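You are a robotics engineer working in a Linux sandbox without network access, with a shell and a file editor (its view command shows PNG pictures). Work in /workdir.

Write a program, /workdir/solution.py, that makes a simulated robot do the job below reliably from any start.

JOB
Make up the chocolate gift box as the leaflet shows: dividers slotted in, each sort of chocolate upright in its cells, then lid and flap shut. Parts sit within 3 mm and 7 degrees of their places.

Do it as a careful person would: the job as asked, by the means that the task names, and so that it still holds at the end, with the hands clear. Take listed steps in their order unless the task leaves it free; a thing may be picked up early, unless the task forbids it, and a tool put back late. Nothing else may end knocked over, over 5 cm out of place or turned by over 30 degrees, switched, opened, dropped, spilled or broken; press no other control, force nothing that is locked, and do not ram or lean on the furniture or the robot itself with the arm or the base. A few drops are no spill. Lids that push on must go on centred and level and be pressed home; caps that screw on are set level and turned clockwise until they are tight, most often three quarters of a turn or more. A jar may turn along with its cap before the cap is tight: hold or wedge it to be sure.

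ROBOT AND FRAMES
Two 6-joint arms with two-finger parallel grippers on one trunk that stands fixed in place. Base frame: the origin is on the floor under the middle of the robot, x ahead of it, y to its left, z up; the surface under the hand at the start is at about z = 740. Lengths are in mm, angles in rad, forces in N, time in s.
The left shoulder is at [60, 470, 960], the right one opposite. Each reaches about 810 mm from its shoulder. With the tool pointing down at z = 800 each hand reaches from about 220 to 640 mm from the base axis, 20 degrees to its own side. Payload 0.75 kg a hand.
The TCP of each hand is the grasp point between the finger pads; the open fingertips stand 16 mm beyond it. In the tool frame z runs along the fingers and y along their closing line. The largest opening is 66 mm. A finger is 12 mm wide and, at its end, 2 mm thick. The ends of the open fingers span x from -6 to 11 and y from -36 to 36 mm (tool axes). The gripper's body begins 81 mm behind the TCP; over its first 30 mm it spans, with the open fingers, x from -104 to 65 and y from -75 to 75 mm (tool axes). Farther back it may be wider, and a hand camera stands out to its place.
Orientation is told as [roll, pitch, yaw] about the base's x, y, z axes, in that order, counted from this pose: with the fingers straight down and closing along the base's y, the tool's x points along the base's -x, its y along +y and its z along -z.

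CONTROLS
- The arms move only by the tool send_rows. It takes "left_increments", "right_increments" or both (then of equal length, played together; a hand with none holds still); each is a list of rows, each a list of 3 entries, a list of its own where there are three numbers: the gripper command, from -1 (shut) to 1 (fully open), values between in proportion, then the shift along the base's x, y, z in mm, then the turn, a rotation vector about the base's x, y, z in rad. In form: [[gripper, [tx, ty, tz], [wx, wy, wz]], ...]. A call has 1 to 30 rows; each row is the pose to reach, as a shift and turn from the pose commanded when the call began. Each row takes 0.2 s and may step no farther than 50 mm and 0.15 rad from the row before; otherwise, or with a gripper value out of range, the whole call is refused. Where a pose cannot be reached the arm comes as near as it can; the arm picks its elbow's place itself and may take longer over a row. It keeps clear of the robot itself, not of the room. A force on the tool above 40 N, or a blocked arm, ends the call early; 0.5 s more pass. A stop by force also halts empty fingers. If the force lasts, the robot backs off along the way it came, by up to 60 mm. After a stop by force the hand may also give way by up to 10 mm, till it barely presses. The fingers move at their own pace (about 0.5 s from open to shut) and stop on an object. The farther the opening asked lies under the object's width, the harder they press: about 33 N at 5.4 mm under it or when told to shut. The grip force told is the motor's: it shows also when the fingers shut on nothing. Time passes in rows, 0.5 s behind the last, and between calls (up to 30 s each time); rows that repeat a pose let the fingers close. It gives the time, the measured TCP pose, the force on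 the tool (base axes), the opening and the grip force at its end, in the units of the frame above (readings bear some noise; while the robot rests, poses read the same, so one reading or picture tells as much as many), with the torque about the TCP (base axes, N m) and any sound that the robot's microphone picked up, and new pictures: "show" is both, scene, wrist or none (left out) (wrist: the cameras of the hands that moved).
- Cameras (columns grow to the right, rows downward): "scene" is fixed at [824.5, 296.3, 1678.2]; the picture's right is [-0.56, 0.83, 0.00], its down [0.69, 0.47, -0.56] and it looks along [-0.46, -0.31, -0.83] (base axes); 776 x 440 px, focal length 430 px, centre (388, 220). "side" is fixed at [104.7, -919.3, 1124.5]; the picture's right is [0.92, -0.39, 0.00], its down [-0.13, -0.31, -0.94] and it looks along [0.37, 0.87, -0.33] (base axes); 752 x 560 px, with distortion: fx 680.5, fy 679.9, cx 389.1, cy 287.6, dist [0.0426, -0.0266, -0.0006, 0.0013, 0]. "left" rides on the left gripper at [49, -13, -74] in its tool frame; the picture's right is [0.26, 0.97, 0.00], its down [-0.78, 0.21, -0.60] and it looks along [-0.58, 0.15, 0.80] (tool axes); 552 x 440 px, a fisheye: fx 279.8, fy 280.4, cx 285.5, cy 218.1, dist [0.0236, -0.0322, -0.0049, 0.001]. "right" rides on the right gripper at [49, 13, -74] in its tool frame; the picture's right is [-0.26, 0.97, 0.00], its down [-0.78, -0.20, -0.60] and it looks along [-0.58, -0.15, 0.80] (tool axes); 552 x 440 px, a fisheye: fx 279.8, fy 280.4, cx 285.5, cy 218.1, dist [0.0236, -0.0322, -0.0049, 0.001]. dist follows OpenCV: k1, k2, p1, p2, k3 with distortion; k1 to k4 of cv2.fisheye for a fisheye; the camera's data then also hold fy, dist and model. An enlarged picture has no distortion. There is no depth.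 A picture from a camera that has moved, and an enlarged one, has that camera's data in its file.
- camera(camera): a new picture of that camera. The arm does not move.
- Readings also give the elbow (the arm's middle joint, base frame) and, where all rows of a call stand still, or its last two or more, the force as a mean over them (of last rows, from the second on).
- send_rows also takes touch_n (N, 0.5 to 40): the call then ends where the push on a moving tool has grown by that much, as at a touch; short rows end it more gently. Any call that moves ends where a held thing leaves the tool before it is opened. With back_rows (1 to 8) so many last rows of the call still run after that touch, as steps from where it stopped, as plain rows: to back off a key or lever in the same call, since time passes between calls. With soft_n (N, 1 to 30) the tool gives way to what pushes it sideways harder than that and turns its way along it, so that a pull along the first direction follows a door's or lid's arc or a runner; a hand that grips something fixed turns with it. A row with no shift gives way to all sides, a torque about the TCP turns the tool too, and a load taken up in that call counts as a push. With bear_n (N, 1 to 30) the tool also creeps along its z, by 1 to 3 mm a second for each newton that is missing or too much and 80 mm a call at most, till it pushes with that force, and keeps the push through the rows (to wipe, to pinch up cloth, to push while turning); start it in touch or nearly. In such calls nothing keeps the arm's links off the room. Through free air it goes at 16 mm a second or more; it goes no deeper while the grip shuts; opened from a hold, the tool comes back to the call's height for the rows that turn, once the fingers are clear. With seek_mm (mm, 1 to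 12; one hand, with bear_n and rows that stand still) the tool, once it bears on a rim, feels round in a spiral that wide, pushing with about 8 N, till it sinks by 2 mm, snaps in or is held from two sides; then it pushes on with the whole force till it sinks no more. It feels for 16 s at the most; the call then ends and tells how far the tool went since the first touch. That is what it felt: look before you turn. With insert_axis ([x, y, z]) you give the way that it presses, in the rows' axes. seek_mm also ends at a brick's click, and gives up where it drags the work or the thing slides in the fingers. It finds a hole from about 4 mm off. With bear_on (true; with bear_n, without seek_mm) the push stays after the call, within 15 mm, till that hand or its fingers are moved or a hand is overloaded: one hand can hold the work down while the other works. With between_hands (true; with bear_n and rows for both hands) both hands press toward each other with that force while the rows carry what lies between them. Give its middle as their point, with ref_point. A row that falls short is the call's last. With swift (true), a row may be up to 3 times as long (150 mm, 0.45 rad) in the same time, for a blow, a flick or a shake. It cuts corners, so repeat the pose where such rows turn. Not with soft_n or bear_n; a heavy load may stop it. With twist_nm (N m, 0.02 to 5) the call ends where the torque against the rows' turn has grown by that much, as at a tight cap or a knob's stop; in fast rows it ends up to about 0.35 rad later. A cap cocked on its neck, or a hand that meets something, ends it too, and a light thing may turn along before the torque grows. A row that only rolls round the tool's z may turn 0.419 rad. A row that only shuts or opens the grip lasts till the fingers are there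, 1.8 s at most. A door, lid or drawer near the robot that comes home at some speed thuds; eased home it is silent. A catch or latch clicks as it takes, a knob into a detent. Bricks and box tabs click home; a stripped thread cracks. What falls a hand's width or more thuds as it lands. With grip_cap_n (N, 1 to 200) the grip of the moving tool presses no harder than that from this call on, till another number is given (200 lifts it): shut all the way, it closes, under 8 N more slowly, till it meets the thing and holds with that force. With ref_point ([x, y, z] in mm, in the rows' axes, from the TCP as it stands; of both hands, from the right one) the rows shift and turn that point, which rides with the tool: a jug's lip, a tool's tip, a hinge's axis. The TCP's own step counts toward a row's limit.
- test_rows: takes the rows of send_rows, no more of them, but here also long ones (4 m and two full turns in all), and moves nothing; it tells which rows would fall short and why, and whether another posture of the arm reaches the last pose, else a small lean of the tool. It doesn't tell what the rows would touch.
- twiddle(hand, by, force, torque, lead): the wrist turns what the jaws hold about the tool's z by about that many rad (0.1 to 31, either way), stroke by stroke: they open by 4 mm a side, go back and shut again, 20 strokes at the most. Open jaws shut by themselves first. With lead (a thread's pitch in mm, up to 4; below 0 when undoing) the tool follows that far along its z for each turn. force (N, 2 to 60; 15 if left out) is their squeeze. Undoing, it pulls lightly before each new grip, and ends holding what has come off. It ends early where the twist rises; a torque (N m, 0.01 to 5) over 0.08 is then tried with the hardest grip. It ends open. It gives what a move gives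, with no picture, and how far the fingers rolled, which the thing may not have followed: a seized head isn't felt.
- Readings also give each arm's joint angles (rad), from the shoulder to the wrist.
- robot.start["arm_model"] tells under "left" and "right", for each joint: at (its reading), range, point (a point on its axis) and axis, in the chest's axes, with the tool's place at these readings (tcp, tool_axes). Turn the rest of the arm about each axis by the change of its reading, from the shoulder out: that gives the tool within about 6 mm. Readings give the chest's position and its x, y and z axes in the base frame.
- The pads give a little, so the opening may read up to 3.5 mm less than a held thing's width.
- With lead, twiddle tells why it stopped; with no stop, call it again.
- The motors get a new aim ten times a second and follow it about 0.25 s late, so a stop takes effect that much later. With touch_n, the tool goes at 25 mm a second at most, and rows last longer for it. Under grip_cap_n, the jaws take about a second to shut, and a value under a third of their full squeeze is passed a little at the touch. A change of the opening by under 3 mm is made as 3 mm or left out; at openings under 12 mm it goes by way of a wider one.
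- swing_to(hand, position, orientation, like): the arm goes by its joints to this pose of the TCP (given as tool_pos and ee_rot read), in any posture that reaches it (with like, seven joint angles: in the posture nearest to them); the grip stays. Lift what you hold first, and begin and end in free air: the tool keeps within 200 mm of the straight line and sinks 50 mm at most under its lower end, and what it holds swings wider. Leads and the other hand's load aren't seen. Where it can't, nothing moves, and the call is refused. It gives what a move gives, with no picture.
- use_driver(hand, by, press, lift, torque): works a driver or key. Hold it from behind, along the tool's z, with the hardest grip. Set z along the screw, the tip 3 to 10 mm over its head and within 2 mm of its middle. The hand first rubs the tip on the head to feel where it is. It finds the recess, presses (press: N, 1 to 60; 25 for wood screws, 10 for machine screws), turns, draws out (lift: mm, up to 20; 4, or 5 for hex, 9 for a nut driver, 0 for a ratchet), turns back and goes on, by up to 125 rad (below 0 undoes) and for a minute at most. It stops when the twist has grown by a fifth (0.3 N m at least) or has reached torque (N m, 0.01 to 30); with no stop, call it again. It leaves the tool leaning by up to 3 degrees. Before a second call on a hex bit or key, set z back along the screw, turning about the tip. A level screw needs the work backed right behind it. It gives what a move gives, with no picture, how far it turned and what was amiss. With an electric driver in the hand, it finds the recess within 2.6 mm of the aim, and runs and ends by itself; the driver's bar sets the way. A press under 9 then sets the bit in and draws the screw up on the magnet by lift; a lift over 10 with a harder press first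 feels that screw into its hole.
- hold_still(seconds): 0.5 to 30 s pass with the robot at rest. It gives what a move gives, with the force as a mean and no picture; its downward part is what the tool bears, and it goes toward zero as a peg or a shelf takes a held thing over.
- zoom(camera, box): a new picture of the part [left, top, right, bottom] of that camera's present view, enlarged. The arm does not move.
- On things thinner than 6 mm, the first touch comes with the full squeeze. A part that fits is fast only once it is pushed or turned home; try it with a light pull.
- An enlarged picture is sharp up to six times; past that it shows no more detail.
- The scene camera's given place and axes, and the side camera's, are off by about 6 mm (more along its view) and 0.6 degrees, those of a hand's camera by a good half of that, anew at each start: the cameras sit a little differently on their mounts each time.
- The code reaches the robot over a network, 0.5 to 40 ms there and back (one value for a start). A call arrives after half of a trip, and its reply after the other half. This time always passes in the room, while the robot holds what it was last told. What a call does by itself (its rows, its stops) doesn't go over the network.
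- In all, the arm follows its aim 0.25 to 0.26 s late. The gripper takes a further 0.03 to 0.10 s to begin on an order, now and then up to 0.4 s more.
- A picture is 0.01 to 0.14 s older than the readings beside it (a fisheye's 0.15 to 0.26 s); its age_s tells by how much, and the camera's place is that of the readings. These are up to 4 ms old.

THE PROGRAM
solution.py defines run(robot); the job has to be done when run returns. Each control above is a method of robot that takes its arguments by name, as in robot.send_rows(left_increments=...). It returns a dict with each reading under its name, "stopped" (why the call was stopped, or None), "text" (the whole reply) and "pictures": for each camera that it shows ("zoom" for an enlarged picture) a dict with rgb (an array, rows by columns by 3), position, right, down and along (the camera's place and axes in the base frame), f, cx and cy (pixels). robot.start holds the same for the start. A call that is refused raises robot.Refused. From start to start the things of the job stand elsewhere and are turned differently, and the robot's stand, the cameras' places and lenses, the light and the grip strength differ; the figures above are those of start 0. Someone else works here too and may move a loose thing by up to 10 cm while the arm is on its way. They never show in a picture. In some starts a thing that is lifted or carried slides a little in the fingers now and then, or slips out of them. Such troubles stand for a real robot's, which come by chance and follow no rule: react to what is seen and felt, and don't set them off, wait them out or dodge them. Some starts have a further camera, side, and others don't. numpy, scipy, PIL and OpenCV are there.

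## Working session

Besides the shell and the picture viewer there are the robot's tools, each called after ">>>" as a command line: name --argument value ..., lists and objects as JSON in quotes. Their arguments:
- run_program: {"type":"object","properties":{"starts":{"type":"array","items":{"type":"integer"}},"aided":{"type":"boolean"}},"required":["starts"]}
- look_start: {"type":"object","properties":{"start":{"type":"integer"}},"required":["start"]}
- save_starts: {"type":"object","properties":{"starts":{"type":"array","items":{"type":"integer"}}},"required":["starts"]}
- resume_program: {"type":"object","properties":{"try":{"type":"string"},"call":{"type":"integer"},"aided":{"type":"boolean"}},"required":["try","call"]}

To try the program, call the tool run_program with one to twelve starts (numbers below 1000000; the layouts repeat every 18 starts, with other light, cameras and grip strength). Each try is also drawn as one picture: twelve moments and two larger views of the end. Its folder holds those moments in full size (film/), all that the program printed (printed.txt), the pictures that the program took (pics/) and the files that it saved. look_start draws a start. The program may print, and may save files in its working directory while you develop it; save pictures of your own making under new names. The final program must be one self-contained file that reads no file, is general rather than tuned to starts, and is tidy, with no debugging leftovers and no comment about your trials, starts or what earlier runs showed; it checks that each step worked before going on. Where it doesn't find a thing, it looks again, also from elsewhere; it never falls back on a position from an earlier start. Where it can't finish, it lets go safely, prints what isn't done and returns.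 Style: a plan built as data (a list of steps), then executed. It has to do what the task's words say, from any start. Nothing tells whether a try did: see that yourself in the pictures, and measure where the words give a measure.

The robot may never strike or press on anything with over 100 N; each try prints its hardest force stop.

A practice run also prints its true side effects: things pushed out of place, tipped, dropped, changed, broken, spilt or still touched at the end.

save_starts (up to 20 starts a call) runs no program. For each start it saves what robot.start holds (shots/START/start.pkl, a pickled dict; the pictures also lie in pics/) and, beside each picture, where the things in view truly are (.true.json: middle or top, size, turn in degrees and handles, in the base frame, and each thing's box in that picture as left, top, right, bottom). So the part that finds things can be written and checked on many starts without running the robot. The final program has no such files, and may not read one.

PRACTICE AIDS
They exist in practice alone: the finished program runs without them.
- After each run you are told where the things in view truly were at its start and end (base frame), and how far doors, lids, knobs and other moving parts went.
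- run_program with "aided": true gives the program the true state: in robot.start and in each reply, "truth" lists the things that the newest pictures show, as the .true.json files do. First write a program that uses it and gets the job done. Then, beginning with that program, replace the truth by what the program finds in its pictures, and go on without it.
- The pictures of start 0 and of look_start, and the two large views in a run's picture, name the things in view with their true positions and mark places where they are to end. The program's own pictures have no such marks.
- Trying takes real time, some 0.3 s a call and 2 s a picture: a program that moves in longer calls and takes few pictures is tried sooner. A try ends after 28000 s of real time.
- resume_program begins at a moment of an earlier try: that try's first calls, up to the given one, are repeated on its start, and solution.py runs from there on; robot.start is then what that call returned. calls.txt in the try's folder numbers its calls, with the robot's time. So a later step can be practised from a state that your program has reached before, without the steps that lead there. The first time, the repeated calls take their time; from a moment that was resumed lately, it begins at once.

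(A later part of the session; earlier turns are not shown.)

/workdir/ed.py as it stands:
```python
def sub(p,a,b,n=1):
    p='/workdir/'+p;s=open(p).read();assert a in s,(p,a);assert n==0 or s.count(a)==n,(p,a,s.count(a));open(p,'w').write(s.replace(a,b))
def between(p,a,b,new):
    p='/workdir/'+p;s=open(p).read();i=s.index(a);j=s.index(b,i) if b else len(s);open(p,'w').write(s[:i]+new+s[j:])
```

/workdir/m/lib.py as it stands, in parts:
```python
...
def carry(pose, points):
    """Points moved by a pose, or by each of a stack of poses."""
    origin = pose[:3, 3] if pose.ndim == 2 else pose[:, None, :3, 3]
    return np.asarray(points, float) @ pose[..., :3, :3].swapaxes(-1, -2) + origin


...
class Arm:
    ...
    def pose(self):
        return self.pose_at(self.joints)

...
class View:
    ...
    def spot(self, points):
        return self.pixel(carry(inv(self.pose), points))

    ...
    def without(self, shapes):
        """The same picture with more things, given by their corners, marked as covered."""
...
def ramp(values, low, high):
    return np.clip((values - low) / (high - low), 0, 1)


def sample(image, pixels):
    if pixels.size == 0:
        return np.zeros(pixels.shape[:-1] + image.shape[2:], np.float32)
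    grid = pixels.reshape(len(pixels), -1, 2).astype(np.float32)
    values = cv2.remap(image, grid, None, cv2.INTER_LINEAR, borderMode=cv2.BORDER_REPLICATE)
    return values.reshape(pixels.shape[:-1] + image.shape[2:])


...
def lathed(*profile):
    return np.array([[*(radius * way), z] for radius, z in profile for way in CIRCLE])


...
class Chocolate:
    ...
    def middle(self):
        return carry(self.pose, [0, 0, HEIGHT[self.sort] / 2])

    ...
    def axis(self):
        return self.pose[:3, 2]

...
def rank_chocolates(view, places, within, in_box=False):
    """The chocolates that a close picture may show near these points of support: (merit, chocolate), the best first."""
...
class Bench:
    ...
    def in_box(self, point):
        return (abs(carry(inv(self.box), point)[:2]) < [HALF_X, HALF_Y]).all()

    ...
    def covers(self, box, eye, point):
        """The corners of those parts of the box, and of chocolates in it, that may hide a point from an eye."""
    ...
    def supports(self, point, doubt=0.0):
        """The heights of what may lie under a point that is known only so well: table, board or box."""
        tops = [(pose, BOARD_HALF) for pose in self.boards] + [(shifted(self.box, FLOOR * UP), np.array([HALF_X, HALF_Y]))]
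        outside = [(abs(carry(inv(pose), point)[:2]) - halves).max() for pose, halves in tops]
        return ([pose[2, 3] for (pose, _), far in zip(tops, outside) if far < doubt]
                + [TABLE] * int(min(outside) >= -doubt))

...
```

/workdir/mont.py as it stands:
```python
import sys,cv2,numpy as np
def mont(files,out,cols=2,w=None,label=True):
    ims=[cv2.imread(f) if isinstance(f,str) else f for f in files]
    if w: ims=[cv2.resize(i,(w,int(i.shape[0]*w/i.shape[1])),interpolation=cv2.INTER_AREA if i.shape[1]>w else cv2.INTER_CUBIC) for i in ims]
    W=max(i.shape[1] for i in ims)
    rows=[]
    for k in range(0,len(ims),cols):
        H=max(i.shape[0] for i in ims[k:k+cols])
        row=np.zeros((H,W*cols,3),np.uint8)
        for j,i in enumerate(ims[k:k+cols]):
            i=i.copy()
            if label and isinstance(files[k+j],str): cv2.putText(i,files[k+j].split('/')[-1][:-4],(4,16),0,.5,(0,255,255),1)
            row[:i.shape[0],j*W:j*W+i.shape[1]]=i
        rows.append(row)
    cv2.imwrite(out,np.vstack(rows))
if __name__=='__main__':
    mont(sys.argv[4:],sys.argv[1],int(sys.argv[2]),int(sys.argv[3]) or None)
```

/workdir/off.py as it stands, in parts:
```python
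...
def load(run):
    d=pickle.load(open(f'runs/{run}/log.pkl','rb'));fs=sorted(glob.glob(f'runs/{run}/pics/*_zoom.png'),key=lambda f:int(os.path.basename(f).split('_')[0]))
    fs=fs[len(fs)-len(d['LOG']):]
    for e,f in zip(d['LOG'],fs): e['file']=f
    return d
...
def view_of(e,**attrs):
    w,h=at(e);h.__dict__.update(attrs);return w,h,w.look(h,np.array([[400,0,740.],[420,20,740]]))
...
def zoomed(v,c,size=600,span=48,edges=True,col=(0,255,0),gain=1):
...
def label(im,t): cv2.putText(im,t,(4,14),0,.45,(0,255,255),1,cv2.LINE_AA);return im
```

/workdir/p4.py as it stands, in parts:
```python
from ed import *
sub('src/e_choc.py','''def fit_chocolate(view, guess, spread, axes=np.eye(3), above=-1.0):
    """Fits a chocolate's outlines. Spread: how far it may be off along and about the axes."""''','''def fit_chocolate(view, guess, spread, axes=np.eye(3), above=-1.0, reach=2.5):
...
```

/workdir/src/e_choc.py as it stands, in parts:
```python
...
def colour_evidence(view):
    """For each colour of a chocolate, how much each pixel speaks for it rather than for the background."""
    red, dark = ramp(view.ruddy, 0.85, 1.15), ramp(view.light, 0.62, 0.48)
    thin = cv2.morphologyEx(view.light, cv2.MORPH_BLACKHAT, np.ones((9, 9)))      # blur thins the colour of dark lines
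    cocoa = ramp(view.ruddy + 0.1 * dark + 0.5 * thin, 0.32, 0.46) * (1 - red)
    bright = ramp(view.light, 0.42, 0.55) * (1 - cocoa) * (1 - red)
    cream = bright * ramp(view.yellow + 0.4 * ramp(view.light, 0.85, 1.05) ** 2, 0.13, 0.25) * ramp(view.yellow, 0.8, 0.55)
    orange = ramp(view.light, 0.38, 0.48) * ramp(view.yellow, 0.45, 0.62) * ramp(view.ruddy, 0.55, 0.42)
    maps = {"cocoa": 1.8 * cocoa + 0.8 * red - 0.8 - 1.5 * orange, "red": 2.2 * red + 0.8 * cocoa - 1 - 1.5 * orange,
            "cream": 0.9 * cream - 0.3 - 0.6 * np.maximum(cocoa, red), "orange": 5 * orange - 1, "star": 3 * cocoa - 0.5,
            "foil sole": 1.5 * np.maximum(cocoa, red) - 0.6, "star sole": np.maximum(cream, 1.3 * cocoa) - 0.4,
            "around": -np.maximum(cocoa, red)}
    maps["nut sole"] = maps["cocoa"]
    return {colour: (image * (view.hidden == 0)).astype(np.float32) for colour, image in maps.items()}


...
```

View /workdir/v/a.png

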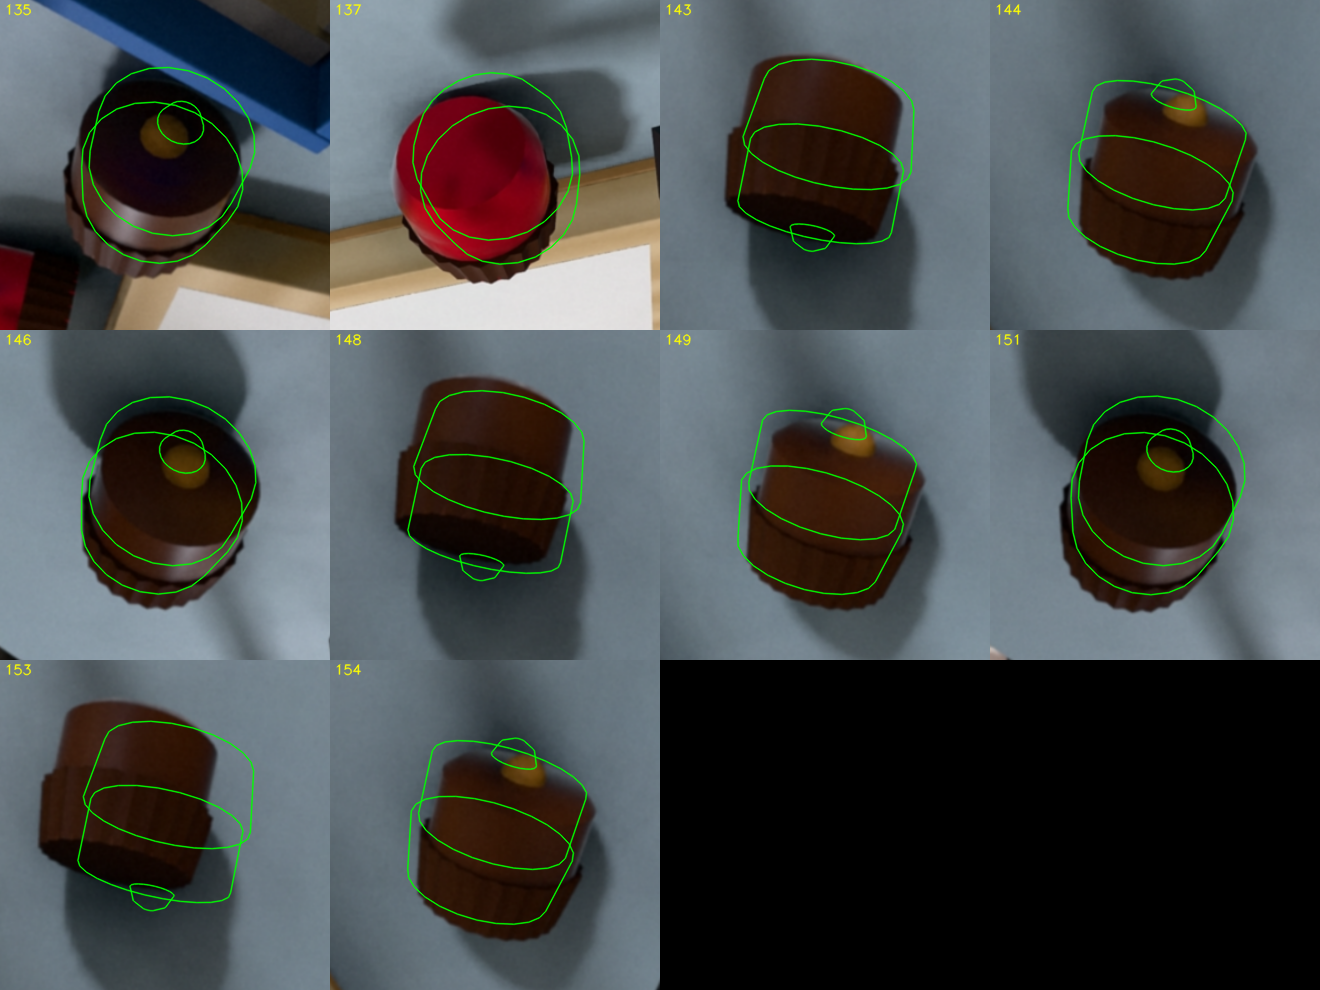

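```bash
cd /workdir && sed -n 1,75p src/c_view.py; cat reg.sh; cat t54.py
```

```text
# ------------------------------------------------------------------ pictures and edge fitting

FINE_REACH = 3.5


class View:
    """An enlarged picture, with the best estimate of the camera's pose."""

    def __init__(self, picture, pose, tint):
        self.rgb = cv2.GaussianBlur(picture["rgb"].astype(np.float32), (0, 0), 0.7)
        self.focal, self.centre = picture["f"], np.array([picture["cx"], picture["cy"]])
        self.size = np.array(self.rgb.shape[1::-1])
        self.pose = pose
        self.hidden = np.zeros(self.rgb.shape[:2], np.float32)
        red, green, blue = np.moveaxis(self.rgb, -1, 0)
        self.tone = (blue - red) / (blue + red + 12)            # blue high, gold low
        self.gilt = (blue - 0.7 * green) / 100                  # the same, but true to edges beside dark parts
        self.colour = self.rgb / 128
        self.light = np.sqrt(self.rgb.mean(-1) / 255)
        logs = np.log(self.rgb + 4)
        self.chroma = logs[..., ::2] - logs[..., 1:2] - np.float32(tint)    # red and blue over green; table: zero
        self.yellow = -self.chroma[..., 1]
        self.ruddy = self.chroma[..., 0] - 0.15 * self.yellow

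    @cached_property
    def outlines(self):
        """For each colour of a chocolate, an image that rises or changes at its outline."""
        return {"cocoa": ramp(self.ruddy, 0.6, 0.15), "red": ramp(self.ruddy, 1.3, 0.5),
                "cream": np.dstack([self.light, self.chroma]), "orange": 2 * ramp(self.light, 0.8, 0.3)}

    def pixel(self, seen):
        """Pixels of points given in the camera's frame."""
        return seen[..., :2] / np.maximum(seen[..., 2:], 3.0) * self.focal + self.centre

    def spot(self, points):
        return self.pixel(carry(inv(self.pose), points))

    def ray(self, pixels):
        return np.concatenate([(pixels - self.centre) / self.focal, np.ones_like(pixels[..., :1])], -1)

    def ground(self, pixels, height):
        """Where the pixels' rays meet a level plane."""
        rays = self.ray(np.asarray(pixels, float)) @ self.pose[:3, :3].T
        return self.pose[:3, 3] + rays * (height - self.pose[2, 3]) / np.minimum(rays[..., 2:], -1e-3)

    def plan(self, height):
        """Where each pixel's ray meets a level plane."""
        return self.ground(np.stack(np.meshgrid(*map(np.arange, self.size)), -1), height)

    def clear(self, pixels):
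        inside = ((pixels > 3) & (pixels < self.size - 4)).all(-1)
        return inside & (sample(self.hidden, pixels) < 0.1)

    def hide(self, seen):
        """Marks the outline of these points, in the camera's frame, as covered."""
        if (seen[:, 2] > 3).any():
            outline = np.clip(self.pixel(seen), -2e4, 2e4).astype(np.int32)
            cv2.fillConvexPoly(self.hidden, cv2.convexHull(outline), 1.0)

    def without(self, shapes):
        """The same picture with more things, given by their corners, marked as covered."""
        view = copy(self)
        view.hidden = self.hidden.copy()
        for corners in shapes:
            view.hide(carry(inv(self.pose), corners))
        return view


def ramp(values, low, high):
    return np.clip((values - low) / (high - low), 0, 1)


def sample(image, pixels):
(python3 ${2:-t54.py} $1 033_start37 033_start40 033_start46 032_start0 032_start5 > /tmp/a.txt 2>&1 &  python3 ${2:-t54.py} $1 033_start44 033_start43 033_start47 032_start12 032_start17 > /tmp/b.txt 2>&1; wait); cat /tmp/a.txt /tmp/b.txt | sed 's/_start/_/' | cut -c1-200
# regression: see_chocolate, see_in_cell, review_cells against truth.  python3 t54.py modes RUN..
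import sys
exec(open('off.py').read());exec(open('t44.py').read().split("exec(open('off.py').read())")[1].split("if __name__")[0])
exec(os.environ.get('X',''));truth_near=lambda *a:''
def cells_true(T):
    b=[t for t in T if 'box' in t['name']]
    if not b: return {}
    b=b[0];R=about(2,np.radians(b['yaw']))[:2,:2];o={}
    for t in T:
        if t['name'].endswith('chocolate') and t['centre'][2]<770:
            p=(np.array(t['centre'][:2])-b['centre'][:2])@R
            if (abs(p)<[85,65]).all(): q=np.round(p/41-[.5,0]);o[int((1-q[1])*4+q[0]+2)]=p-(q+[.5,0])*41,t
    return o
for run in sys.argv[2:]:
    d=load(run);L=d['LOG'];B=find_boards(survey_views(d)[1]);N={};errs=[]
    for e in L:
        T=e['truth'] or []
        if 's' in sys.argv[1] and 'see_chocolate' in e['stack']:
            w,h,v=view_of(e);w.bench.boards=B;c=min(w.bench.chocolates,key=lambda c:norm(v.spot(c.middle)-v.size/2));m=c.middle
            near=sorted([t for t in T if t['name'].endswith('chocolate') and norm(t['centre']-m)<45],key=lambda t:norm(t['centre']-m));N['s']=N.get('s',0)+1
            tr=[(t['name'][:4],t['centre'],t['tilt']) for t in near]
            try:
                rise=see_chocolate(w,h,c);tilt=np.degrees(np.arccos(c.axis[2]))
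                if near and not any(t['name'][:3]==c.sort[:3] and abs(t['tilt']-tilt)<25 and abs(t['centre'][2]-c.middle[2])<6 and norm(t['centre']-c.middle)<22 for t in near) or abs(rise[2])>5: print(' ',run,e['n'],'WRONG',c.sort,c.middle,round(tilt),rise[2].round(1),tr)
            except Trouble as t: print(' ',run,e['n'],t,m,tr)
        if 'c' in sys.argv[1] and ('check_cell' in e['stack'] or 'look_into_box' in e['stack']):
            w,h,v=view_of(e);C=cells_true(T)
            if len(w.bench.seated)<5: continue
            try: box=w.see_box(v)
            except Trouble: print(' ',run,e['n'],'no box');continue
            at_=carry(inv(box),h.pose[:3,3]);cells=[min(range(12),key=lambda k:norm((CELLS[k][1]-at_)[:2]))] if 'check_cell' in e['stack'] else list(C)
            for k in cells:
                if k in C:
                    if 'check_cell' in e['stack']: box=w.see_box(v.without([carry(w.bench.box@flat(*CELLS[k][1]),Chocolate(CELLS[k][0],np.eye(4)).hull(4))]))
                    o=see_in_cell(w,v,box,k);N['c']=N.get('c',0)+1
                    if o is not None: errs.append(norm(o-C[k][0]))
                    if o is None or errs[-1]>2: print(' ',run,e['n'],e['stack'][2][:6],TXT[-1],'true',C[k][0],C[k][1]['tilt'])
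        if 'r' in sys.argv[1] and 'look_into_box' in e['stack']:
            w,h,v=view_of(e);C=cells_true(T)
            if len(w.bench.seated)<5: continue
            box=w.see_box(v);was=set(w.bench.packed);w.bench.packed={};TXT.clear();st=review_cells(w,v,box);N['r']=N.get('r',0)+1
            if st or not (set(C)|was)<=set(w.bench.packed) or len(T)<16 and set(w.bench.packed)-set(C)-was: print(' ',run,e['n'],'strays',[(c.sort,c.axis) for c in st],'packed',sorted(w.bench.packed),'true',sorted(set(C)|was))
    print(run,N,'rms %.2f'%np.sqrt(np.mean(np.square(errs))) if errs else '')
```

```bash
cd /workdir && cat > t71.py <<'E'
exec(open('off.py').read())
d=load('037_start45');ims=[]
for e in d['LOG']:
    if e['n'] in (135,143,144,146,151):
        w,h,v=view_of(e)
        c=min(w.bench.chocolates,key=lambda c:norm(c.middle-h.pose[:3,3]))
        r=rank_chocolates(v,[np.r_[c.middle[:2],740]],20)
        print(e['n'],[(round(m,2),x.sort,x.axis.round(1).tolist()) for m,x in r[:6]])
        g=next(x for m,x in r if x.sort=='nut' and x.axis@c.axis*(1 if e['n']!=143 else -1)>.8)
        for name,P in (('nut',lathed((2,25.5))),('top',lathed((9,22.5)))):
            px=v.spot(carry(g.pose,P));print('   ',name,[np.round(np.median(sample(im,px)),2).item() for im in (v.light,v.yellow,v.ruddy)],np.median([sample(v.rgb[...,k].astype(np.float32),px) for k in range(3)],1))
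E
python3 t71.py
```

```text
135 [(np.float32(3.13), 'foil', [-0.0, -1.0, 0.0]), (np.float32(3.11), 'foil', [-0.0, -1.0, 0.0]), (np.float32(3.09), 'nut', [-0.0, -1.0, 0.0]), (np.float32(3.07), 'nut', [-0.0, -1.0, -0.0]), (np.float32(2.98), 'nut', [0.0, 1.0, 0.0]), (np.float32(2.92), 'star', [0.0, -1.0, 0.0])]
    nut [0.3499999940395355, 1.5099999904632568, 0.30000001192092896] [53.7 34.2  5. ]
    top [0.20999999344348907, -0.009999999776482582, 0.7900000214576721] [17.8  5.1  7.7]
143 [(np.float32(3.65), 'nut', [-0.7, -0.7, -0.0]), (np.float32(3.65), 'nut', [-0.7, -0.7, -0.0]), (np.float32(3.03), 'nut', [0.7, 0.7, -0.0]), (np.float32(3.01), 'nut', [0.7, 0.7, -0.0]), (np.float32(2.98), 'star', [-0.0, 0.0, -1.0]), (np.float32(2.97), 'nut', [-0.0, 0.1, -1.0])]
    nut [0.36000001430511475, 0.5400000214576721, 0.6800000071525574] [56.4 27.3 14.9]
    top [0.3499999940395355, 0.6700000166893005, 0.6700000166893005] [54.3 26.6 13.1]
144 [(np.float32(3.7), 'nut', [-0.7, -0.7, 0.0]), (np.float32(3.69), 'nut', [-0.7, -0.7, 0.0]), (np.float32(3.37), 'nut', [0.7, 0.7, -0.1]), (np.float32(3.31), 'nut', [0.7, 0.7, -0.0]), (np.float32(3.06), 'nut', [-0.0, 0.0, -1.0]), (np.float32(3.02), 'nut', [-0.0, -0.0, -1.0])]
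    nut [0.5400000214576721, 1.100000023841858, 0.3199999928474426] [118.3  80.5  26.3]
    top [0.3499999940395355, 0.6000000238418579, 0.6700000166893005] [51.4 26.  15.5]
146 [(np.float32(3.45), 'nut', [-0.7, -0.7, 0.0]), (np.float32(3.44), 'nut', [-0.7, -0.7, 0.0]), (np.float32(3.38), 'nut', [0.7, 0.7, -0.0]), (np.float32(3.38), 'nut', [0.7, 0.7, -0.0]), (np.float32(3.27), 'star', [-0.7, -0.7, 0.0]), (np.float32(3.23), 'star', [-0.7, -0.7, 0.0])]
    nut [0.41999998688697815, 1.7400000095367432, 0.25999999046325684] [75.6 49.8  6. ]
    top [0.23999999463558197, 0.6000000238418579, 0.6899999976158142] [29.5 11.4  4.8]
151 [(np.float32(3.49), 'nut', [-0.7, -0.7, 0.0]), (np.float32(3.48), 'nut', [-0.7, -0.7, 0.0]), (np.float32(3.37), 'nut', [0.7, 0.7, -0.0]), (np.float32(3.37), 'nut', [0.7, 0.7, -0.0]), (np.float32(3.28), 'star', [-0.7, -0.7, 0.0]), (np.float32(3.28), 'star', [-0.7, -0.7, 0.0])]
    nut [0.38999998569488525, 1.75, 0.27000001072883606] [67.9 43.6  5. ]
    top [0.2199999988079071, 0.6200000047683716, 0.7599999904632568] [24.6  8.3  4.2]
```

```bash
cd /workdir && cat > t72.py <<'E'
# margins of see_chocolate against the best differing hypothesis
import sys
exec(open('off.py').read());exec(os.environ.get('X',''))
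out=[]
for run in sys.argv[2:]:
    d=load(run)
    for e in d['LOG']:
        if 'see_chocolate' in e['stack']:
            w,h,v=view_of(e);c=min(w.bench.chocolates,key=lambda c:norm(v.spot(c.middle)-v.size/2))
            v=v.without(w.bench.covers(w.bench.box,v.pose[:3,3],c.middle));ib=w.bench.in_box(c.middle)
            r=rank_chocolates(v,[np.r_[c.middle[:2],t] for t in w.bench.supports(c.middle,0 if ib else 30)],8 if ib else 20,ib)
            if not r: continue
            m,b=r[0];rv=next(((mm,x) for mm,x in r if x.axis@b.axis<.6),(0,b))
            out.append(dict(run=run,n=e['n'],m=float(m),margin=float(m-rv[0]),sort=b.sort,axis=b.axis,was=(c.sort,c.axis),rival=(rv[1].sort,rv[1].axis),im=label(zoomed(v,b,220,50,edges=False,gain=1.3),f"{run[1:3]}_{run[9:]} {e['n']} {m-rv[0]:.2f}")))
pickle.dump(out,open(f'/tmp/{sys.argv[1]}.pkl','wb'))
E
python3 - <<'E'
from ed import *
sub('src/e_choc.py','''    orange = ramp(view.light, 0.38, 0.48) * ramp(view.yellow, 0.45, 0.62) * ramp(view.ruddy, 0.55, 0.42)
''','''    orange = (ramp(view.light + 0.14 * ramp(view.yellow, 0.8, 1.3), 0.38, 0.48)     # in shadow it is dim but still yellow
              * ramp(view.yellow, 0.45, 0.62) * ramp(view.ruddy, 0.55, 0.42))
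''')
E
python3 t71.py | grep -v '^ '; time (python3 t72.py a 037_start45 037_start38 037_start39 033_start37 033_start40 033_start46 032_start0 032_start5 & sleep 2; python3 t72.py b 037_start42 037_start51 033_start44 033_start43 033_start47 032_start12 032_start17; wait)
cat > t73.py <<'E'
import pickle,numpy as np,cv2
np.set_printoptions(precision=1,suppress=True)
o=pickle.load(open('/tmp/a.pkl','rb'))+pickle.load(open('/tmp/b.pkl','rb'));print(len(o))
o.sort(key=lambda x:x['margin']);ims=[x['im'] for x in o[:30]]
for x in o[:30]: print(x['run'],x['n'],round(x['m'],2),round(x['margin'],2),x['sort'],x['axis'],'was',*x['was'],'rival',*x['rival'])
cv2.imwrite('v/a.png',np.vstack([np.hstack(ims[k:k+6]) for k in range(0,30,6)]))
E
python3 t73.py
```

```text
135 [(np.float32(3.3), 'nut', [0.0, 1.0, 0.0]), (np.float32(3.28), 'nut', [0.0, 1.0, 0.0]), (np.float32(3.13), 'foil', [-0.0, -1.0, 0.0]), (np.float32(3.12), 'foil', [0.0, -1.0, -0.2]), (np.float32(3.01), 'nut', [-0.0, -1.0, -0.0]), (np.float32(2.99), 'nut', [-0.0, -1.0, 0.0])]
143 [(np.float32(3.65), 'nut', [-0.7, -0.7, -0.0]), (np.float32(3.65), 'nut', [-0.7, -0.7, -0.0]), (np.float32(3.03), 'nut', [0.7, 0.7, -0.0]), (np.float32(3.01), 'nut', [0.7, 0.7, -0.0]), (np.float32(2.98), 'star', [-0.0, 0.0, -1.0]), (np.float32(2.97), 'nut', [-0.0, 0.1, -1.0])]
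144 [(np.float32(3.72), 'nut', [-0.7, -0.7, 0.0]), (np.float32(3.71), 'nut', [-0.7, -0.7, 0.0]), (np.float32(3.36), 'nut', [0.7, 0.7, -0.1]), (np.float32(3.31), 'nut', [0.7, 0.7, -0.0]), (np.float32(3.05), 'nut', [-0.0, 0.0, -1.0]), (np.float32(3.01), 'nut', [-0.0, -0.0, -1.0])]
146 [(np.float32(3.68), 'nut', [0.7, 0.7, -0.0]), (np.float32(3.68), 'nut', [0.7, 0.7, -0.0]), (np.float32(3.35), 'nut', [-0.7, -0.7, 0.0]), (np.float32(3.35), 'nut', [-0.7, -0.7, 0.0]), (np.float32(3.25), 'star', [-0.7, -0.7, 0.0]), (np.float32(3.23), 'star', [-0.7, -0.7, 0.0])]
151 [(np.float32(3.71), 'nut', [0.7, 0.7, -0.0]), (np.float32(3.7), 'nut', [0.7, 0.7, -0.0]), (np.float32(3.39), 'nut', [-0.7, -0.7, 0.0]), (np.float32(3.38), 'nut', [-0.7, -0.7, 0.0]), (np.float32(3.29), 'foil', [-0.7, -0.7, 0.1]), (np.float32(3.28), 'star', [-0.7, -0.7, 0.0])]
371
037_start39 118 0.0 0.0 star [0. 0. 1.] was nut [0. 0. 1.] rival star [0. 0. 1.]
033_start37 110 0.0 0.0 star [-0.  0.  1.] was nut [0. 0. 1.] rival star [-0.8 -0.6  0. ]
033_start37 175 0.0 0.0 nut [-0.3 -1.  -0. ] was nut [-0.3 -1.   0. ] rival star [-0.1  1.   0. ]
032_start5 74 3.28 0.06 foil [-0.1  1.   0. ] was foil [0. 0. 1.] rival foil [-0.  0. -1.]
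037_start45 118 3.04 0.06 nut [-0. -0.  1.] was nut [0. 0. 1.] rival nut [ 0.1 -1.  -0.1]
033_start37 188 1.78 0.12 nut [-0.  -0.1  1. ] was nut [-0. -1.  0.] rival foil [-0.  1. -0.]
033_start37 222 3.23 0.15 nut [-0.1 -1.  -0. ] was nut [1. 0. 0.] rival nut [ 0.1 -0.  -1. ]
032_start5 119 3.57 0.16 star [ 1.  -0.  -0.1] was star [ 0.9 -0.4  0. ] rival nut [ 0.3 -0.9 -0.1]
032_start12 115 3.27 0.17 nut [-0.  0.  1.] was nut [0. 0. 1.] rival star [-0.  -0.1 -1. ]
033_start47 139 3.1 0.18 foil [-0.  0.  1.] was foil [0. 0. 1.] rival foil [0.4 0.9 0. ]
037_start51 120 3.57 0.2 star [ 1.  -0.1 -0.1] was star [1. 0. 0.] rival nut [ 0.3 -0.9 -0.2]
033_start37 209 2.61 0.21 foil [ 0.   0.1 -1. ] was nut [-0. -1.  0.] rival nut [-0.7 -0.7  0. ]
037_start45 135 3.3 0.24 nut [0. 1. 0.] was nut [0. 1. 0.] rival foil [ 0.  -1.  -0.2]
032_start17 198 3.59 0.24 foil [ 0. -0.  1.] was foil [0. 0. 1.] rival foil [ 0.1 -0.  -1. ]
032_start17 206 3.56 0.24 foil [0. 0. 1.] was foil [0. 0. 1.] rival foil [ 0.1 -0.  -1. ]
037_start51 116 3.49 0.24 foil [0. 0. 1.] was foil [0. 0. 1.] rival foil [ 0.   0.1 -1. ]
032_start0 145 3.51 0.24 nut [ 1. -0.  0.] was nut [1. 0. 0.] rival nut [-1.  0.  0.]
032_start12 107 3.58 0.25 foil [0. 0. 1.] was foil [0. 0. 1.] rival foil [ 0.1 -0.1 -1. ]
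032_start17 244 3.59 0.25 foil [ 0. -0.  1.] was foil [0. 0. 1.] rival foil [ 0.1  0.  -1. ]
037_start38 145 3.53 0.25 nut [-0.  0.  1.] was nut [0. 0. 1.] rival star [ 0.1  0.  -1. ]
032_start17 185 3.58 0.25 foil [0. 0. 1.] was foil [0. 0. 1.] rival foil [ 0.1 -0.  -1. ]
032_start17 267 3.57 0.25 foil [ 0. -0.  1.] was foil [0. 0. 1.] rival foil [ 0.  -0.1 -1. ]
033_start43 128 3.6 0.25 foil [0. 0. 1.] was foil [0. 0. 1.] rival foil [ 0.1  0.  -1. ]
032_start17 233 3.58 0.26 foil [0. 0. 1.] was foil [0. 0. 1.] rival foil [ 0.1 -0.  -1. ]
032_start17 221 3.6 0.26 foil [ 0. -0.  1.] was foil [0. 0. 1.] rival foil [ 0.1 -0.1 -1. ]
033_start46 188 3.57 0.26 nut [ 0.7  0.7 -0. ] was nut [0.7 0.7 0. ] rival nut [-0.7 -0.7 -0.1]
032_start12 129 3.35 0.26 nut [ 0. -0.  1.] was nut [0. 0. 1.] rival star [-0.1  0.  -1. ]
032_start17 181 3.58 0.26 foil [0. 0. 1.] was foil [0. 0. 1.] rival foil [ 0.1 -0.  -1. ]
037_start42 139 3.35 0.26 nut [-0.1 -1.   0. ] was nut [-0. -1. -0.] rival foil [0.  1.  0.1]
037_start42 138 3.05 0.27 nut [-0. -1. -0.] was star [ 0. -0. -1.] rival nut [ 1. -0. -0.]
real	0m50.623s
user	1m33.081s
sys	0m0.881s
```

View /workdir/v/a.png

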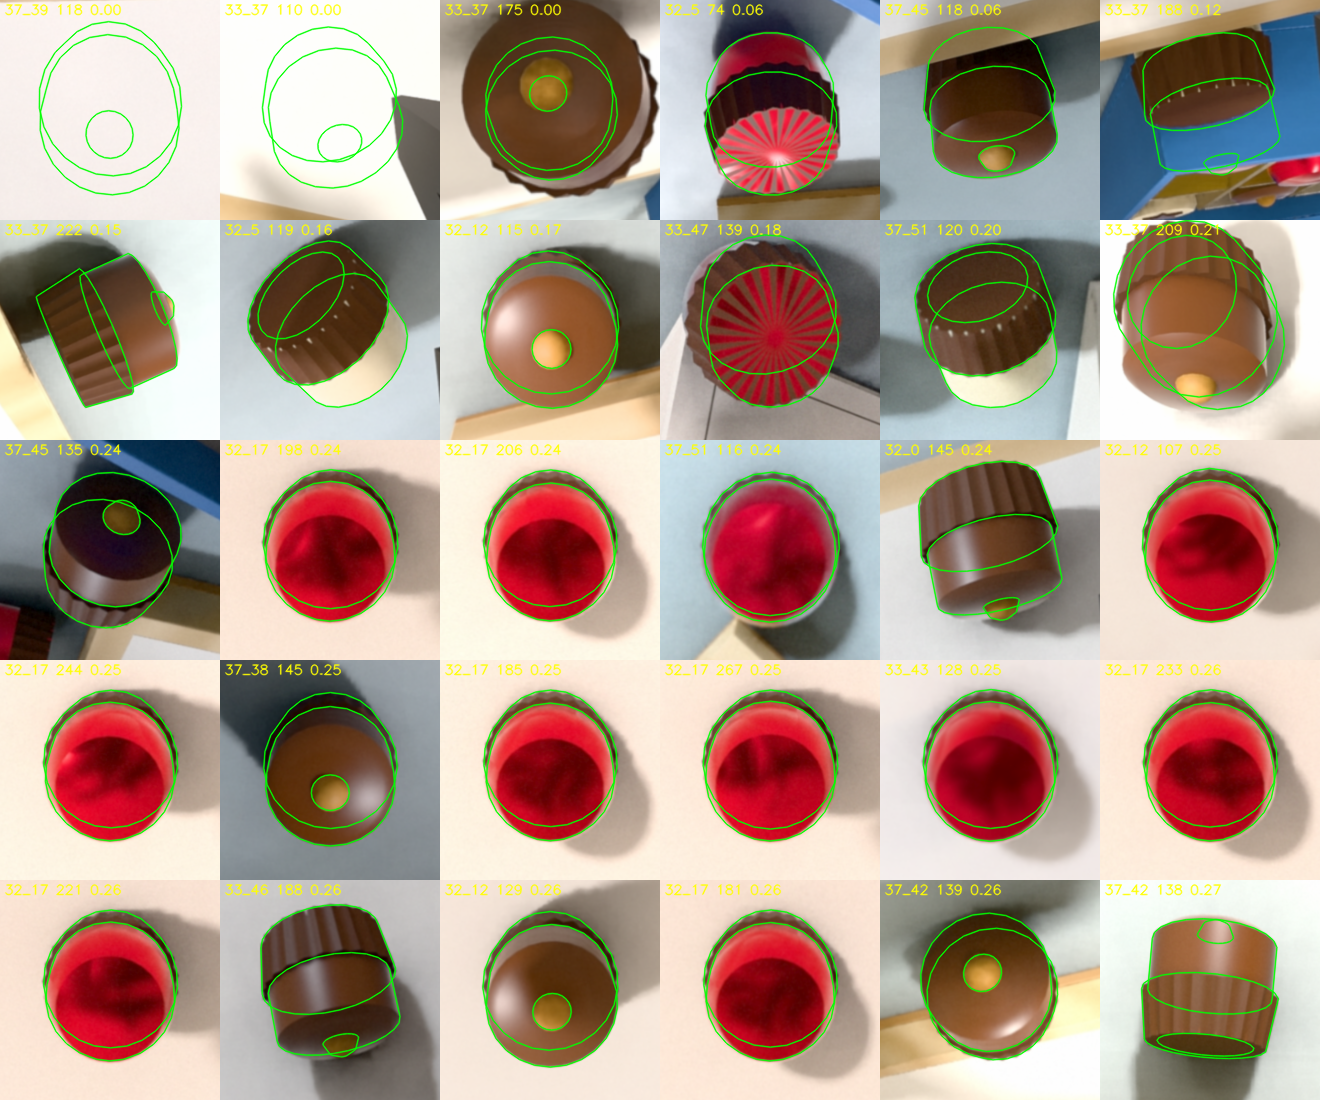

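```bash
cd /workdir && cat > reg.sh <<'E'
(python3 ${2:-t54.py} $1 033_start37 033_start40 033_start46 032_start0 032_start5 037_start38 037_start39 037_start42 > /tmp/a.txt 2>&1 & sleep 2; python3 ${2:-t54.py} $1 033_start44 033_start43 033_start47 032_start12 032_start17 037_start45 037_start51 > /tmp/b.txt 2>&1; wait); cat /tmp/a.txt /tmp/b.txt | sed 's/_start/_/' | cut -c1-200
E
time sh reg.sh scr
```

```text
  033_37 110 the nut chocolate isn't where it was [ 461.5 -281.9  752. ] []
  033_37 223 WRONG star [ 438.4 -391.9  768.7] 89 -7.0 [('nut ', [437.0, -376.0, 753.0], 90)]
033_37 {'s': 23, 'c': 79, 'r': 9} rms 0.81
  033_40 109 WRONG nut [614.9 -74.1 767.1] 1 5.0 [('nut ', [618.0, -92.0, 767.0], 0)]
  033_40 122 WRONG star [ 600.4 -126.8  767.6] 0 4.9 [('nut ', [618.0, -92.0, 767.0], 0)]
  033_40 154 WRONG nut [613.8 -74.9 767.2] 1 5.7 [('nut ', [618.0, -92.0, 767.0], 0)]
  033_40 167 WRONG nut [674.4 -71.8 752.3] 179 5.4 []
033_40 {'s': 16, 'c': 49, 'r': 5} rms 0.68
033_46 {'s': 18, 'c': 20, 'r': 1} rms 0.93
032_0 {'s': 24, 'c': 39, 'r': 3} rms 0.73
  032_5 74 WRONG foil [352.8 -92.3 754. ] 88 5.6 []
  032_5 132 WRONG foil [449.1 -75.5 755.4] 171 -1.4 [('nut ', [450.0, -79.0, 752.0], 180)]
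032_5 {'s': 31, 'c': 44, 'r': 4} rms 0.75
  037_38 132 the nut chocolate isn't where it was [300.   0. 752.] []
  037_38 155 WRONG star [ 587.7 -179.   752.5] 0 5.1 [('star', [584.0, -181.0, 752.0], 0)]
  037_38 182 WRONG star [ 572.8 -313.4  752.6] 180 5.2 []
037_38 {'s': 26, 'c': 24, 'r': 2} rms 0.71
  037_39 118 the nut chocolate isn't where it was [ 482.3 -348.7  767. ] []
037_39 {'s': 18, 'c': 28, 'r': 2} rms 0.77
  037_42 139 WRONG nut [ 384.5 -431.4  753.6] 89 5.7 [('nut ', [389.0, -443.0, 753.0], 90)]
037_42 {'s': 16, 'c': 20, 'r': 1} rms 0.99
  033_44 187 the star chocolate isn't where it was [398.7 -38.6 767.5] [('nut ', [405.0, -9.0, 753.0], 87)]
033_44 {'s': 19, 'c': 53, 'r': 5} rms 0.76
033_43 {'s': 18, 'c': 119, 'r': 10} rms 0.73
033_47 {'s': 25, 'c': 20, 'r': 1} rms 0.91
032_12 {'s': 22, 'c': 21, 'r': 1} rms 0.71
  032_17 132 strays [] packed [0, 1, 2, 3, 4] true [0, 1, 2, 3, 4, 5]
  032_17 154 strays [] packed [0, 1, 2, 3, 4, 6, 7, 8] true [0, 1, 2, 3, 4, 5, 6, 7, 8]
  032_17 177 the foil chocolate isn't where it was [ 380.  -200.   768.5] [('foil', [380.0, -203.0, 768.0], 0)]
  032_17 179 the foil chocolate isn't where it was [ 380.  -200.   768.5] [('foil', [379.0, -201.0, 768.0], 0)]
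  032_17 181 the foil chocolate isn't where it was [ 380.  -200.   768.5] [('foil', [378.0, -202.0, 768.0], 0)]
  032_17 183 the foil chocolate isn't where it was [ 380.  -200.   768.5] [('foil', [379.0, -202.0, 768.0], 0)]
  032_17 185 the foil chocolate isn't where it was [ 380.  -200.   768.5] [('foil', [379.0, -201.0, 768.0], 0)]
  032_17 187 the foil chocolate isn't where it was [ 380.  -200.   768.5] [('foil', [379.0, -201.0, 768.0], 0)]
  032_17 189 strays [] packed [0, 1, 2, 3, 4, 6, 7, 8, 10, 11] true [0, 1, 2, 3, 4, 5, 6, 7, 8, 10, 11]
  032_17 198 the foil chocolate isn't where it was [ 381.9 -202.9  768.5] [('foil', [377.0, -201.0, 768.0], 0)]
  032_17 200 the foil chocolate isn't where it was [ 380.  -200.   768.5] [('foil', [378.0, -202.0, 768.0], 0)]
  032_17 202 the foil chocolate isn't where it was [ 380.  -200.   768.5] [('foil', [378.0, -202.0, 768.0], 0)]
  032_17 204 the foil chocolate isn't where it was [ 380.  -200.   768.5] [('foil', [378.0, -202.0, 768.0], 0)]
  032_17 206 the foil chocolate isn't where it was [ 380.  -200.   768.5] [('foil', [378.0, -201.0, 768.0], 0)]
  032_17 208 the foil chocolate isn't where it was [ 380.  -200.   768.5] [('foil', [379.0, -203.0, 768.0], 0)]
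  032_17 210 the foil chocolate isn't where it was [ 380.  -200.   768.5] [('foil', [378.0, -202.0, 768.0], 0)]
  032_17 212 strays [] packed [0, 1, 2, 3, 4, 6, 7, 8, 10, 11] true [0, 1, 2, 3, 4, 5, 6, 7, 8, 10, 11]
  032_17 221 the foil chocolate isn't where it was [ 381.9 -202.   768.5] [('foil', [379.0, -201.0, 768.0], 0)]
  032_17 223 the foil chocolate isn't where it was [ 380.  -200.   768.5] [('foil', [377.0, -201.0, 768.0], 0)]
  032_17 225 the foil chocolate isn't where it was [ 380.  -200.   768.5] [('foil', [378.0, -201.0, 768.0], 0)]
  032_17 227 the foil chocolate isn't where it was [ 380.  -200.   768.5] [('foil', [378.0, -201.0, 768.0], 0)]
  032_17 229 the foil chocolate isn't where it was [ 380.  -200.   768.5] [('foil', [379.0, -201.0, 768.0], 0)]
  032_17 231 the foil chocolate isn't where it was [ 380.  -200.   768.5] [('foil', [378.0, -202.0, 768.0], 0)]
  032_17 233 the foil chocolate isn't where it was [ 380.  -200.   768.5] [('foil', [378.0, -202.0, 768.0], 0)]
  032_17 235 strays [] packed [0, 1, 2, 3, 4, 6, 7, 8, 10, 11] true [0, 1, 2, 3, 4, 5, 6, 7, 8, 10, 11]
  032_17 244 the foil chocolate isn't where it was [ 381.5 -201.6  768.5] [('foil', [378.0, -202.0, 768.0], 0)]
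  032_17 246 the foil chocolate isn't where it was [ 380.  -200.   768.5] [('foil', [377.0, -202.0, 768.0], 0)]
  032_17 248 the foil chocolate isn't where it was [ 380.  -200.   768.5] [('foil', [378.0, -201.0, 768.0], 0)]
  032_17 250 the foil chocolate isn't where it was [ 380.  -200.   768.5] [('foil', [379.0, -202.0, 768.0], 0)]
  032_17 252 the foil chocolate isn't where it was [ 380.  -200.   768.5] [('foil', [378.0, -202.0, 768.0], 0)]
  032_17 254 the foil chocolate isn't where it was [ 380.  -200.   768.5] [('foil', [378.0, -202.0, 768.0], 0)]
  032_17 256 the foil chocolate isn't where it was [ 380.  -200.   768.5] [('foil', [379.0, -202.0, 768.0], 0)]
  032_17 258 strays [] packed [0, 1, 2, 3, 4, 6, 7, 8, 10, 11] true [0, 1, 2, 3, 4, 5, 6, 7, 8, 10, 11]
  032_17 267 the foil chocolate isn't where it was [ 383.2 -202.   768.5] [('foil', [379.0, -202.0, 768.0], 0)]
  032_17 269 the foil chocolate isn't where it was [ 380.  -200.   768.5] [('foil', [378.0, -202.0, 768.0], 0)]
  032_17 271 the foil chocolate isn't where it was [ 380.  -200.   768.5] [('foil', [379.0, -201.0, 768.0], 0)]
  032_17 273 the foil chocolate isn't where it was [ 380.  -200.   768.5] [('foil', [378.0, -202.0, 768.0], 0)]
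  032_17 275 the foil chocolate isn't where it was [ 380.  -200.   768.5] [('foil', [378.0, -202.0, 768.0], 0)]
  032_17 277 the foil chocolate isn't where it was [ 380.  -200.   768.5] [('foil', [378.0, -201.0, 768.0], 0)]
  032_17 279 the foil chocolate isn't where it was [ 380.  -200.   768.5] [('foil', [378.0, -202.0, 768.0], 0)]
032_17 {'s': 50, 'c': 50, 'r': 6} rms 0.86
037_45 {'s': 45, 'c': 44, 'r': 4} rms 0.87
  037_51 128 WRONG foil [ 381.3 -381.4  753.6] 91 7.5 [('foil', [380.0, -390.0, 753.0], 90)]
  037_51 129 WRONG foil [ 382.8 -382.4  768.5] 90 -7.5 [('foil', [380.0, -390.0, 753.0], 90)]
  037_51 149 WRONG nut [431.4 -25.3 752.2] 179 5.3 [('nut ', [432.0, -31.0, 752.0], 180)]
  037_51 151 WRONG nut [ 430.4 -314.7  768.5] 90 5.7 [('nut ', [427.0, -323.0, 769.0], 90)]
  037_51 160 WRONG foil [ 422.9 -316.   768.6] 90 6.0 []
037_51 {'s': 21, 'c': 28, 'r': 2} rms 0.83
real	4m29.757s
user	8m12.800s
sys	0m12.788s
```

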